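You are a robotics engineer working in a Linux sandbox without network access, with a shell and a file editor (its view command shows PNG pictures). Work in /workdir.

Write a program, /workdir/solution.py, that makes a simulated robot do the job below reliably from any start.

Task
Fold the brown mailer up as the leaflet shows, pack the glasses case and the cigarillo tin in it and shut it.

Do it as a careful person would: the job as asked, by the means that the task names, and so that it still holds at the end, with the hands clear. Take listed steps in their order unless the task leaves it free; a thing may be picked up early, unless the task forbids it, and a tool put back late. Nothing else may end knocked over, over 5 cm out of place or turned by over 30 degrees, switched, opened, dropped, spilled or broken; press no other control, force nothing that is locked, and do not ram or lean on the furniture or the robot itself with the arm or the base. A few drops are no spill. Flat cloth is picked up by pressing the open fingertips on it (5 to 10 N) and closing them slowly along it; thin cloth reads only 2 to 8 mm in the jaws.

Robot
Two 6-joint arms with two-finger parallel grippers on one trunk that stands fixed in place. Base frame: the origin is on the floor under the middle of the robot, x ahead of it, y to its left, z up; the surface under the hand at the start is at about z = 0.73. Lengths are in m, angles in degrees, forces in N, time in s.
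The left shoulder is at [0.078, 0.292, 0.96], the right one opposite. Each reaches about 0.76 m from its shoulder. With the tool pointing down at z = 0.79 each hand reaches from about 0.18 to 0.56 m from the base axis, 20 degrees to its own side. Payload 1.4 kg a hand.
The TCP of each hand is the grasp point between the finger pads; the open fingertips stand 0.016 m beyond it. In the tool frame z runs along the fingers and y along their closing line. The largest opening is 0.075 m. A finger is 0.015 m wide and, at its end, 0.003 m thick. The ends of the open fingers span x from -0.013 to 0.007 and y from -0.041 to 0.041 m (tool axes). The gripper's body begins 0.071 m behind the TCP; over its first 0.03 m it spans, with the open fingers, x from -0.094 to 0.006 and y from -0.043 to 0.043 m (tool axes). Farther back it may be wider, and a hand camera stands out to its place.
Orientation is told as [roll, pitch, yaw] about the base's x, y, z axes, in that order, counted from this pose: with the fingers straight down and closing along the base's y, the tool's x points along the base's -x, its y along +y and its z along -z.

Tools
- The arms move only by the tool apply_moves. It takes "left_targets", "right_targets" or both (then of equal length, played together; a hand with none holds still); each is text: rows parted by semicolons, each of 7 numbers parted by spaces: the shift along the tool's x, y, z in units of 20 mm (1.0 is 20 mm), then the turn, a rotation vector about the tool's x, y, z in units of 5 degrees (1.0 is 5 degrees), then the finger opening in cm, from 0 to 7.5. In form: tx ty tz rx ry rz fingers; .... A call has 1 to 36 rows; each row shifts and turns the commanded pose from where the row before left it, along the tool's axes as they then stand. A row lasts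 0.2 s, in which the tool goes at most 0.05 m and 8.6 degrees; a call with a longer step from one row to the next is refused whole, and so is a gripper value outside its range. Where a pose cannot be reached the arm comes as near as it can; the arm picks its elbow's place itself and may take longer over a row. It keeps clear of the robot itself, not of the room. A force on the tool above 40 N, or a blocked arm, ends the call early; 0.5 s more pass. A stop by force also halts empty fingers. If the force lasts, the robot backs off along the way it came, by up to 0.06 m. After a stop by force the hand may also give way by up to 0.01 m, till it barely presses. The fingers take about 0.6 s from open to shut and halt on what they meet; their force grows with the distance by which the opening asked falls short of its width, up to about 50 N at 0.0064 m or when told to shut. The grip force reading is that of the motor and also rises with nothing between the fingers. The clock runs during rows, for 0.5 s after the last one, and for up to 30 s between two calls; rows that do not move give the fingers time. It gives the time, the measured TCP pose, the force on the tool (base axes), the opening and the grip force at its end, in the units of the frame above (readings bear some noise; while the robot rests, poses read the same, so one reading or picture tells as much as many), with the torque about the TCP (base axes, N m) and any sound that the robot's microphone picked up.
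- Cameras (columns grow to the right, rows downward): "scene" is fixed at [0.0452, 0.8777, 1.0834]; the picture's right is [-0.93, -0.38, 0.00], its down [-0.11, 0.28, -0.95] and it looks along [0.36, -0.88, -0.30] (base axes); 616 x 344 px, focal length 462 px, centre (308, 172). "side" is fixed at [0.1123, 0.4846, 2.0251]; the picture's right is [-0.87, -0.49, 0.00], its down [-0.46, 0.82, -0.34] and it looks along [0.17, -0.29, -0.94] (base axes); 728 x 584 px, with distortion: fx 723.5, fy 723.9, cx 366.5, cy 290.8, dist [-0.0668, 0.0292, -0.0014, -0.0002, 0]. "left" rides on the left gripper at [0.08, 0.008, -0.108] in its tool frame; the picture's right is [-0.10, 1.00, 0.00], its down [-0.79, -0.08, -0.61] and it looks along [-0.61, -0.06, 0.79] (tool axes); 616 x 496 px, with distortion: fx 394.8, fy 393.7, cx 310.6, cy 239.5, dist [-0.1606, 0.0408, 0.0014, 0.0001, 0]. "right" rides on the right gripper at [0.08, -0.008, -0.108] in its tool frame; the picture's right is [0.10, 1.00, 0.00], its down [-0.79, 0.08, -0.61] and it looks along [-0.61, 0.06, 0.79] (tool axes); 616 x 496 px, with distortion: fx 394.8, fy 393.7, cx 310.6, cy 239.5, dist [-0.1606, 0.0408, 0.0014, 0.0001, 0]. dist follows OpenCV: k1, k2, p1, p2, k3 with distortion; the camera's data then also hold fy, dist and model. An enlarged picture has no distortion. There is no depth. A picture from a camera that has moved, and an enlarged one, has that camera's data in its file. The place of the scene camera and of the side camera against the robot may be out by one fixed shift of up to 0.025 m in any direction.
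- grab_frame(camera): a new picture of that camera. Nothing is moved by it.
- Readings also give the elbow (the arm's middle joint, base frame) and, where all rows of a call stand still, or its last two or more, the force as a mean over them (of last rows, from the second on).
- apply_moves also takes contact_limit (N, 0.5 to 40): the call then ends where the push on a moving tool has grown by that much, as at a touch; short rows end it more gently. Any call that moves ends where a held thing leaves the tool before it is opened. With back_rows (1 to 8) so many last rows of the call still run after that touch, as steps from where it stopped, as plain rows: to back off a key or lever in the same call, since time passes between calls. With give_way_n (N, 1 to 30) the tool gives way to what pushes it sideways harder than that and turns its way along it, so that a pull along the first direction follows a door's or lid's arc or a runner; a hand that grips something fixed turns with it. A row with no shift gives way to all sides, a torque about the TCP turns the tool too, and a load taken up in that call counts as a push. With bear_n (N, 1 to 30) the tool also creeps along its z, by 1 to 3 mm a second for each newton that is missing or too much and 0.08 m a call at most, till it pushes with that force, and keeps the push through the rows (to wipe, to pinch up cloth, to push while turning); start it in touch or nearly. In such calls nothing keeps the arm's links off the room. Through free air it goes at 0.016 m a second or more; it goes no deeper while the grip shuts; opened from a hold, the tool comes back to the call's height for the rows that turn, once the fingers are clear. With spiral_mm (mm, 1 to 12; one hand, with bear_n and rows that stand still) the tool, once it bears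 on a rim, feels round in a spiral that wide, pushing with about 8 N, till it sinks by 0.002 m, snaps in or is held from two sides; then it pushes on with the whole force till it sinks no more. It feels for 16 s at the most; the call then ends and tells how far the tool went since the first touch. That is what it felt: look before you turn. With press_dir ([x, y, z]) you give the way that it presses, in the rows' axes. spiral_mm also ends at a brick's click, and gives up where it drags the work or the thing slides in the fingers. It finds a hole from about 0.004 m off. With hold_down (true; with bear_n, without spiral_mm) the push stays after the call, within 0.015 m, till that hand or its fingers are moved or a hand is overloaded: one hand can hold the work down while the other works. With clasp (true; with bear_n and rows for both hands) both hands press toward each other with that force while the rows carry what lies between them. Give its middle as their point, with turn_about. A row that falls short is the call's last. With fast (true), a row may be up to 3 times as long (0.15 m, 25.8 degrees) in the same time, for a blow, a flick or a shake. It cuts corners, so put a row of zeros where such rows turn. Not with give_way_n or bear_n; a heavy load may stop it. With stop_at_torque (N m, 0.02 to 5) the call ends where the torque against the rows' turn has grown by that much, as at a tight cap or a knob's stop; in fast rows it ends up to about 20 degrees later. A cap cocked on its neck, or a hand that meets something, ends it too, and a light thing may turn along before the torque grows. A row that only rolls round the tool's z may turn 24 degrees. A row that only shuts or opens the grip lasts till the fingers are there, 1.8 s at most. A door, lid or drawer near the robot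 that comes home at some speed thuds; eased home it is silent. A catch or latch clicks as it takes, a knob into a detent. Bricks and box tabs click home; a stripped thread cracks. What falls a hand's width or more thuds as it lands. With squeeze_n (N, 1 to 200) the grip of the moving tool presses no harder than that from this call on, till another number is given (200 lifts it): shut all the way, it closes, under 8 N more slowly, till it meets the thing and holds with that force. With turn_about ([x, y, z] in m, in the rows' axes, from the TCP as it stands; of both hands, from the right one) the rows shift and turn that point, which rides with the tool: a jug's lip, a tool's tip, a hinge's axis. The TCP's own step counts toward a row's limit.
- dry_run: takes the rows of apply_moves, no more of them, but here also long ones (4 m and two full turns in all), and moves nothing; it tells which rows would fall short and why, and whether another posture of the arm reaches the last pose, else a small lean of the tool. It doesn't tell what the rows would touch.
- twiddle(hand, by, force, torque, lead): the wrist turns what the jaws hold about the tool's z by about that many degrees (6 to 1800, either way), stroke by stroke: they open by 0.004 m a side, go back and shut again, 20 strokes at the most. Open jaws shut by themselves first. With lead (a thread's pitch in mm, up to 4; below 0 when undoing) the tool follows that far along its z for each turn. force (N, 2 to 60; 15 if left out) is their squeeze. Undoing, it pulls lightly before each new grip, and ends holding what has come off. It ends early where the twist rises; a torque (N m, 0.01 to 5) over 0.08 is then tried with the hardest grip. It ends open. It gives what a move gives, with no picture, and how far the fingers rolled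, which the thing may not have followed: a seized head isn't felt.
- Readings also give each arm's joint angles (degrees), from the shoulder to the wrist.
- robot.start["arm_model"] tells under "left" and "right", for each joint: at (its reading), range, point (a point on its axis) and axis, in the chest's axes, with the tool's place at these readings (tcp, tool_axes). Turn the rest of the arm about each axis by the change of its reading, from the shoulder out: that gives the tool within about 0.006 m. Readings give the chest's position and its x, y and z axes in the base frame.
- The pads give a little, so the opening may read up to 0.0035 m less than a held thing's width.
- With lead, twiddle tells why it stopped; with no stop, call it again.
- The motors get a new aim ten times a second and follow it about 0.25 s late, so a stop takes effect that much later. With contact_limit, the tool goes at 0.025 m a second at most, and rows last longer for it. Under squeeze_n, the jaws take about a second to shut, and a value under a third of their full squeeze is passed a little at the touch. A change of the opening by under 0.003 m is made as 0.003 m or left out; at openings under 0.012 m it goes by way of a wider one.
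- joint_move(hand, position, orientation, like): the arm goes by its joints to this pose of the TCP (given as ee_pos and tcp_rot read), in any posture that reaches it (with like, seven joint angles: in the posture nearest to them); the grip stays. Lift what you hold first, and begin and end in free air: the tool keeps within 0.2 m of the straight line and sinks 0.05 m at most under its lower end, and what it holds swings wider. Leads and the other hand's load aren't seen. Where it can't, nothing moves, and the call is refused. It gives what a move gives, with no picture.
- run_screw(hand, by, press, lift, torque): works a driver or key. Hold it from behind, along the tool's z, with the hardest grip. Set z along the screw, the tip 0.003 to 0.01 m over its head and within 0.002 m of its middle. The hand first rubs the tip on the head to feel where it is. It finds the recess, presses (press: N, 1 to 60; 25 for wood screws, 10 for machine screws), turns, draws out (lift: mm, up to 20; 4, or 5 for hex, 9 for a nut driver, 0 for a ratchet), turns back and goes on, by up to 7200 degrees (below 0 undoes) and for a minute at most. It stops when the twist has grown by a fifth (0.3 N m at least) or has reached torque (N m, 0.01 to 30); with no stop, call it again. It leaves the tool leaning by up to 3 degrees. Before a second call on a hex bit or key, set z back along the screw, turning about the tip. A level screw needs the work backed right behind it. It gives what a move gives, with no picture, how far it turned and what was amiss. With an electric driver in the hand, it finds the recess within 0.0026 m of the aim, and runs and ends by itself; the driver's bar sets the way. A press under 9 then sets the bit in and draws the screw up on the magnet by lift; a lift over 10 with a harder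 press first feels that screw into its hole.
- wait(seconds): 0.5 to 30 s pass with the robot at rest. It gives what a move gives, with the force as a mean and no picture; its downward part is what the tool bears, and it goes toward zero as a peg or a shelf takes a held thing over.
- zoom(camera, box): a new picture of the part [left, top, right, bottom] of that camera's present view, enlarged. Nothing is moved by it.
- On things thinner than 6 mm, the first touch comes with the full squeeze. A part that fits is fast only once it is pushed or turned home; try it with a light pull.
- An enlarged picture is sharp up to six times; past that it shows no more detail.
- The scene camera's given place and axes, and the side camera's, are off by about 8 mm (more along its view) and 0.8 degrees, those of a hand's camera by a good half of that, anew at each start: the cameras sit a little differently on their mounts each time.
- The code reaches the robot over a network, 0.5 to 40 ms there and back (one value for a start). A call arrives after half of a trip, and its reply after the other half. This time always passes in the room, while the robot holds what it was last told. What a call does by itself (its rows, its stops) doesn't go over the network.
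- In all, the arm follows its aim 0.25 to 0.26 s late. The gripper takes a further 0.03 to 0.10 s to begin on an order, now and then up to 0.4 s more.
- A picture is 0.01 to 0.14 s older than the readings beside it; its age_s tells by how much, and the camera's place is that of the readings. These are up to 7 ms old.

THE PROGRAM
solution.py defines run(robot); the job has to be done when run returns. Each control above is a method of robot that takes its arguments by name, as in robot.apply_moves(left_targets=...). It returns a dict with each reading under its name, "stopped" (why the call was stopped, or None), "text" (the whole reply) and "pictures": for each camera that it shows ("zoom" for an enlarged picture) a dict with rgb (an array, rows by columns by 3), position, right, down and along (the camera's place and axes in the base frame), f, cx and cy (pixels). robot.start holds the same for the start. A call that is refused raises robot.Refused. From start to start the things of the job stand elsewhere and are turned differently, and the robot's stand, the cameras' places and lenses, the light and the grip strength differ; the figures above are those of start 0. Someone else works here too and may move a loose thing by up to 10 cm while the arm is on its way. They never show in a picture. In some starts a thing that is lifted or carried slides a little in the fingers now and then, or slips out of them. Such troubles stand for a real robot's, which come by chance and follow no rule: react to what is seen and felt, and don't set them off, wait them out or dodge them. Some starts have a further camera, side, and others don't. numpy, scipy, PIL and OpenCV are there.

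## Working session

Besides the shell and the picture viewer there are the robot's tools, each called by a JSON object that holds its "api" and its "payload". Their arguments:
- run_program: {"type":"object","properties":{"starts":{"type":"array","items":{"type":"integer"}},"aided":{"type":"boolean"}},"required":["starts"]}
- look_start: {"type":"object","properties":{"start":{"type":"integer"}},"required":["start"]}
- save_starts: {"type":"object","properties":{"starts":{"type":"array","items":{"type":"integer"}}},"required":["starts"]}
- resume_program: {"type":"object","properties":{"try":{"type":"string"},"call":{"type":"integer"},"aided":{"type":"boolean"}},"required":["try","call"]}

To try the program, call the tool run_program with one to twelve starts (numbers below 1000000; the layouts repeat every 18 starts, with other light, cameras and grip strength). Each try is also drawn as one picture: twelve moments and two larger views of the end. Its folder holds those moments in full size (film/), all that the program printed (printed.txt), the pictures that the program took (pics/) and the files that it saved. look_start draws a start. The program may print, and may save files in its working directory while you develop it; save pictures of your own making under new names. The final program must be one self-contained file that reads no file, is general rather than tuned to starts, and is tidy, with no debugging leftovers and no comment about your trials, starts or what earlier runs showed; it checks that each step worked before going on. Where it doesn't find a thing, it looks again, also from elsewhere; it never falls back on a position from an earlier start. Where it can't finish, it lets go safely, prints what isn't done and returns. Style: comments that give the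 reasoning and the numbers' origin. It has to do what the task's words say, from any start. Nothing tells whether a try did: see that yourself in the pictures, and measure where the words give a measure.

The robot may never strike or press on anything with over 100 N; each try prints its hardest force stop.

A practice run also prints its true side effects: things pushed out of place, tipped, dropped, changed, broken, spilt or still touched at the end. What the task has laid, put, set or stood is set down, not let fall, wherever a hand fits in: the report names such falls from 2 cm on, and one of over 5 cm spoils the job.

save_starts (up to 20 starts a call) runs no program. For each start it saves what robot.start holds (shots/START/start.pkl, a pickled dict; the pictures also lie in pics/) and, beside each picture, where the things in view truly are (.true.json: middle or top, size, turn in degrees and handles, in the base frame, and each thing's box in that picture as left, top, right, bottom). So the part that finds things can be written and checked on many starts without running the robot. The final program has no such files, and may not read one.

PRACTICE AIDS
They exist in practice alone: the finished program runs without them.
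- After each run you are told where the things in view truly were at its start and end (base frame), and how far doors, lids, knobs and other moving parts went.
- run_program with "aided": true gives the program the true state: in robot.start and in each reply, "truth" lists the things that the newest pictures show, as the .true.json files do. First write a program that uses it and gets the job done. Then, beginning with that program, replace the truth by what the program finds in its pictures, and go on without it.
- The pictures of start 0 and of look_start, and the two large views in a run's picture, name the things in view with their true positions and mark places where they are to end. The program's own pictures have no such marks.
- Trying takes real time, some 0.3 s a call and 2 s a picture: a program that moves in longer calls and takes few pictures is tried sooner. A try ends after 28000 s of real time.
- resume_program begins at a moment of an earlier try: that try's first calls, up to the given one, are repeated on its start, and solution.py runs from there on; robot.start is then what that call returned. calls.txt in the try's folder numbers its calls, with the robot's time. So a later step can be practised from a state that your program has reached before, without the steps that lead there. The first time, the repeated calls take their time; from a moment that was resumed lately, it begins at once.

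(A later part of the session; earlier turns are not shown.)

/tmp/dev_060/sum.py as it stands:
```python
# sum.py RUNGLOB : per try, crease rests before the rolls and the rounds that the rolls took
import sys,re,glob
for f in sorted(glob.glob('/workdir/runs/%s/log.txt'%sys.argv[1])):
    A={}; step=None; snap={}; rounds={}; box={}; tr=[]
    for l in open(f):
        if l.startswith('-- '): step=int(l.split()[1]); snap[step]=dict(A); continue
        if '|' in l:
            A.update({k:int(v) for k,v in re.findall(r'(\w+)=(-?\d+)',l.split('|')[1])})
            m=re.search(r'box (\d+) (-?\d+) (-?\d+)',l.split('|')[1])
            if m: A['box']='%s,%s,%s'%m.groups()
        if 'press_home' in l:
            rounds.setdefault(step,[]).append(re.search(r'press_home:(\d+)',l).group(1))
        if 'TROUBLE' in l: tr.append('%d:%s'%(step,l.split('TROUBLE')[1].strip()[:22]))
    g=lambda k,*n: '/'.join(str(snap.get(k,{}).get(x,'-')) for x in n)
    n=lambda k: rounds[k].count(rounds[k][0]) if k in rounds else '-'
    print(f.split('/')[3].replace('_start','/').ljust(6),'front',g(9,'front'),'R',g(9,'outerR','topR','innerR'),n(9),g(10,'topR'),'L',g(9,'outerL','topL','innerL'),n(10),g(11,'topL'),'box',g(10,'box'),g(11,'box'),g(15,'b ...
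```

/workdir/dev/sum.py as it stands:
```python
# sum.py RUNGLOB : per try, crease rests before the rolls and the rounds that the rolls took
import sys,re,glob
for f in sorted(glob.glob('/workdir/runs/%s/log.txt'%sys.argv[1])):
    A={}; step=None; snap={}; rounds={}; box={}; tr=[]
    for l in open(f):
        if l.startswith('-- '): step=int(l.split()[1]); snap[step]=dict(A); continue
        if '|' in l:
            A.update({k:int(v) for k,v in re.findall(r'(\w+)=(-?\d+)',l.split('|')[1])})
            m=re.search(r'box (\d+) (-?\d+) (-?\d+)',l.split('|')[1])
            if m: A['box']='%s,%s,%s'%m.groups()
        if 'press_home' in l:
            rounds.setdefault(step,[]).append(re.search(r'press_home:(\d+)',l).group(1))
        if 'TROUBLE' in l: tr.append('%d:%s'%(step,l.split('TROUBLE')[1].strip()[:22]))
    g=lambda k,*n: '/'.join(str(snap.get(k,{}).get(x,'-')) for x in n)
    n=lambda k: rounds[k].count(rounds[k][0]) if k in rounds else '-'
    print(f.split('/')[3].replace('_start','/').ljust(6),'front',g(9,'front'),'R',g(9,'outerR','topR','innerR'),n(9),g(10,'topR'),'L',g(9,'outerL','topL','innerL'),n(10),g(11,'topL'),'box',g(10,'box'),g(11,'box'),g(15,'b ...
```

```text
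truly, parts that move: brown mailer front wall turns from 90 (shut) to 0 (open) degrees: 0 at the start, 0 to 145.6 on the way, 89.3 at the end; brown mailer left front ear turns from 90 (shut) to 0 (open) degrees: -0 at the start, -19.5 to 151.8 on the way, 89.5 at the end; brown mailer left outer wall turns from 90 (shut) to 0 (open) degrees: -0 at the start, -0 to 89.9 on the way, 89.6 at the end; brown mailer right front ear turns from 90 (shut) to 0 (open) degrees: -0 at the start, -25.2 to 153 on the way, 89.5 at the end; brown mailer left wall top turns from 90 (shut) to 0 (open) degrees: 0 at the start, 0 to 85 on the way, 84.4 at the end; brown mailer left inner wall turns from 90 (shut) to 0 (open) degrees: 0 at the start, 0 to 107 on the way, 95 at the end; brown mailer right outer wall turns from 90 (shut) to 0 (open) degrees: -0 at the start, -0 to 90.4 on the way, 89.6 at the end; brown mailer back wall turns from 90 (shut) to 0 (open) degrees: -0 at the start, -0.2 to 91 on the way, 90.9 at the end
END 734 s

start 65: the program ran to its end; ended at 913 s after 598 calls; force stops 0; side effects: none; picture: runs/062_start65/film.png
truly, at the start (base frame, m): brown mailer middle [0.306, 0.027, 0.731], turned -104.0 degrees; glasses case middle [0.404, -0.417, 0.748], turned -29.0 degrees; brown mailer inside top [0.31, 0.026, 0.733], turned -104.0 degrees; cigarillo tin middle [0.446, -0.34, 0.747], turned -29.0 degrees; brown mailer front wall middle [0.216, 0.049, 0.731], turned to 0.0 degrees (shut 90.0, open 0.0); brown mailer left outer wall middle [0.338, 0.156, 0.731], turned to -0.0 degrees (shut 90.0, open 0.0); brown mailer back wall middle [0.397, 0.005, 0.731], turned to -0.0 degrees (shut 90.0, open 0.0); brown mailer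 left front ear middle [0.246, 0.166, 0.731], turned to -0.0 degrees (shut 90.0, open 0.0); brown mailer right front ear middle [0.189, -0.069, 0.731], turned to -0.0 degrees (shut 90.0, open 0.0); brown mailer right outer wall middle [0.275, -0.102, 0.731], turned to -0.0 degrees (shut 90.0, open 0.0); brown mailer left wall top middle [0.347, 0.192, 0.731], turned to 0.0 degrees (shut 90.0, open 0.0); brown mailer left back ear middle [0.424, 0.123, 0.731], turned to 0.0 degrees (shut 90.0, open 0.0); brown mailer right back ear middle [0.367, -0.113, 0.731], turned to 0.0 degrees (shut 90.0, open 0.0); brown mailer right wall top middle [0.266, -0.138, 0.731], turned to 0.0 degrees (shut 90.0, open 0.0); brown mailer left inner wall middle [0.355, 0.228, 0.731], turned to 0.0 degrees (shut 90.0, open 0.0); brown mailer right inner wall middle [0.258, -0.174, 0.731], turned to 0.0 degrees (shut 90.0, open 0.0)
truly, at the end (base frame, m): brown mailer middle [0.365, 0.176, 0.731], turned -85.0 degrees; glasses case middle [0.369, 0.175, 0.743], turned 96.0 degrees; cigarillo tin middle [0.366, 0.175, 0.763], turned 95.0 degrees; brown mailer left wall top middle [0.356, 0.27, 0.8], turned to 83.3 degrees (shut 90.0, open 0.0); brown mailer left outer wall middle [0.356, 0.274, 0.766], turned to 89.6 degrees (shut 90.0, open 0.0); brown mailer left inner wall middle [0.357, 0.267, 0.767], turned to 96.0 degrees (shut 90.0, open 0.0); brown mailer left lid wing middle [0.359, 0.259, 0.772], turned to 97.5 degrees (shut 90.0, open 0.0); brown mailer left back ear middle [0.388, 0.273, 0.764], turned to 89.5 degrees (shut 90.0, open 0.0); grey parts board middle [0.424, -0.38, 0.734], turned -29.0 degrees; brown mailer lid middle [0.366, 0.176, 0.797], turned to 91.5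 degrees (shut 90.0, open 0.0); brown mailer front wall middle [0.306, 0.17, 0.765], turned to 89.3 degrees (shut 90.0, open 0.0); brown mailer tuck flap middle [0.309, 0.17, 0.764], turned to 88.1 degrees (shut 90.0, open 0.0); brown mailer back wall middle [0.423, 0.181, 0.766], turned to 90.8 degrees (shut 90.0, open 0.0); brown mailer right wall top middle [0.374, 0.081, 0.8], turned to 80.0 degrees (shut 90.0, open 0.0); brown mailer right lid wing middle [0.375, 0.093, 0.772], turned to 97.9 degrees (shut 90.0, open 0.0); brown mailer right front ear middle [0.341, 0.078, 0.764], turned to 89.5 degrees (shut 90.0, open 0.0)
truly, parts that move: brown mailer front wall turns from 90 (shut) to 0 (open) degrees: 0 at the start, 0 to 147.4 on the way, 89.3 at the end; brown mailer left outer wall turns from 90 (shut) to 0 (open) degrees: -0 at the start, -0 to 89.9 on the way, 89.6 at the end; brown mailer back wall turns from 90 (shut) to 0 (open) degrees: -0 at the start, -0.6 to 90.9 on the way, 90.8 at the end; brown mailer left front ear turns from 90 (shut) to 0 (open) degrees: -0 at the start, -26.8 to 152.6 on the way, 89.5 at the end; brown mailer right front ear turns from 90 (shut) to 0 (open) degrees: -0 at the start, -29.1 to 152.9 on the way, 89.5 at the end; brown mailer right outer wall turns from 90 (shut) to 0 (open) degrees: -0 at the start, -0 to 90.4 on the way, 89.7 at the end; brown mailer left wall top turns from 90 (shut) to 0 (open) degrees: 0 at the start, -0.1 to 91.1 on the way, 83.3 at the end; brown mailer left back ear turns from 90 (shut) to 0 (open) degrees: 0 at the start, 0 to 151.5 on the way, 89.5 at the end
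398.3 #253 TROUBLE the panel did not come up
END 912 s
```

```bash
cd /workdir; python3 dev/sum.py '062_*'; wc -l dev/*.py
```

```text
062/41 front 85 R 44/10/52 2 79 L 20/42/4 1 81 box 369,169,7 379,171,6 381,172,6 
062/52 front - R -/-/- - - L -/-/- - - box - - - 4:stopped in row 9 (righ 4:right hand out of reac 4:stopped in row 10 (rig
062/54 front 87 R 48/54/11 3 89 L 22/43/3 2 88 box 374,176,6 379,176,4 375,175,4 
062/55 front 88 R 47/53/7 2 90 L 25/38/4 2 90 box 378,168,3 383,168,1 380,169,1 11:stopped in row 8 (righ
062/56 front 87 R 48/53/6 2 90 L 24/41/3 2 88 box 382,173,2 386,173,1 384,172,1 
062/58 front 87 R 46/49/12 2 89 L 24/43/3 2 84 box 382,172,3 387,171,1 385,166,2 
062/60 front 88 R 44/51/10 5 89 L 23/42/1 20 - box 372,179,3 - - 10:the mailer is not wher
062/62 front 85 R 46/48/12 2 89 L 23/44/4 2 84 box 379,170,3 384,168,2 378,161,1 
062/63 front 86 R 49/54/6 2 91 L 25/40/4 1 86 box 384,169,5 387,168,3 383,161,3 
062/65 front 88 R 48/54/7 4 80 L 24/41/1 2 83 box 381,173,9 386,174,7 381,172,6 8:the panel did not come
062/66 front 87 R 48/54/9 1 90 L 22/43/4 2 86 box 374,188,6 382,187,3 375,185,3 
062/68 front 85 R 47/51/9 2 84 L 23/42/3 2 84 box 385,186,6 392,185,3 383,176,4 
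   333 dev/arm.py
    98 dev/base.py
    71 dev/body.py
   139 dev/dbg.py
   387 dev/est.py
    34 dev/feas.py
   309 dev/job.py
    85 dev/loc.py
    29 dev/looks.py
    16 dev/off.py
    14 dev/pic.py
    25 dev/rec.py
    17 dev/sheet.py
   198 dev/sim.py
   647 dev/steps.py
    16 dev/sum.py
    10 dev/t2.py
    25 dev/t7.py
     7 dev/t8.py
     5 dev/tab.py
   184 dev/vis.py
  2649 total
```

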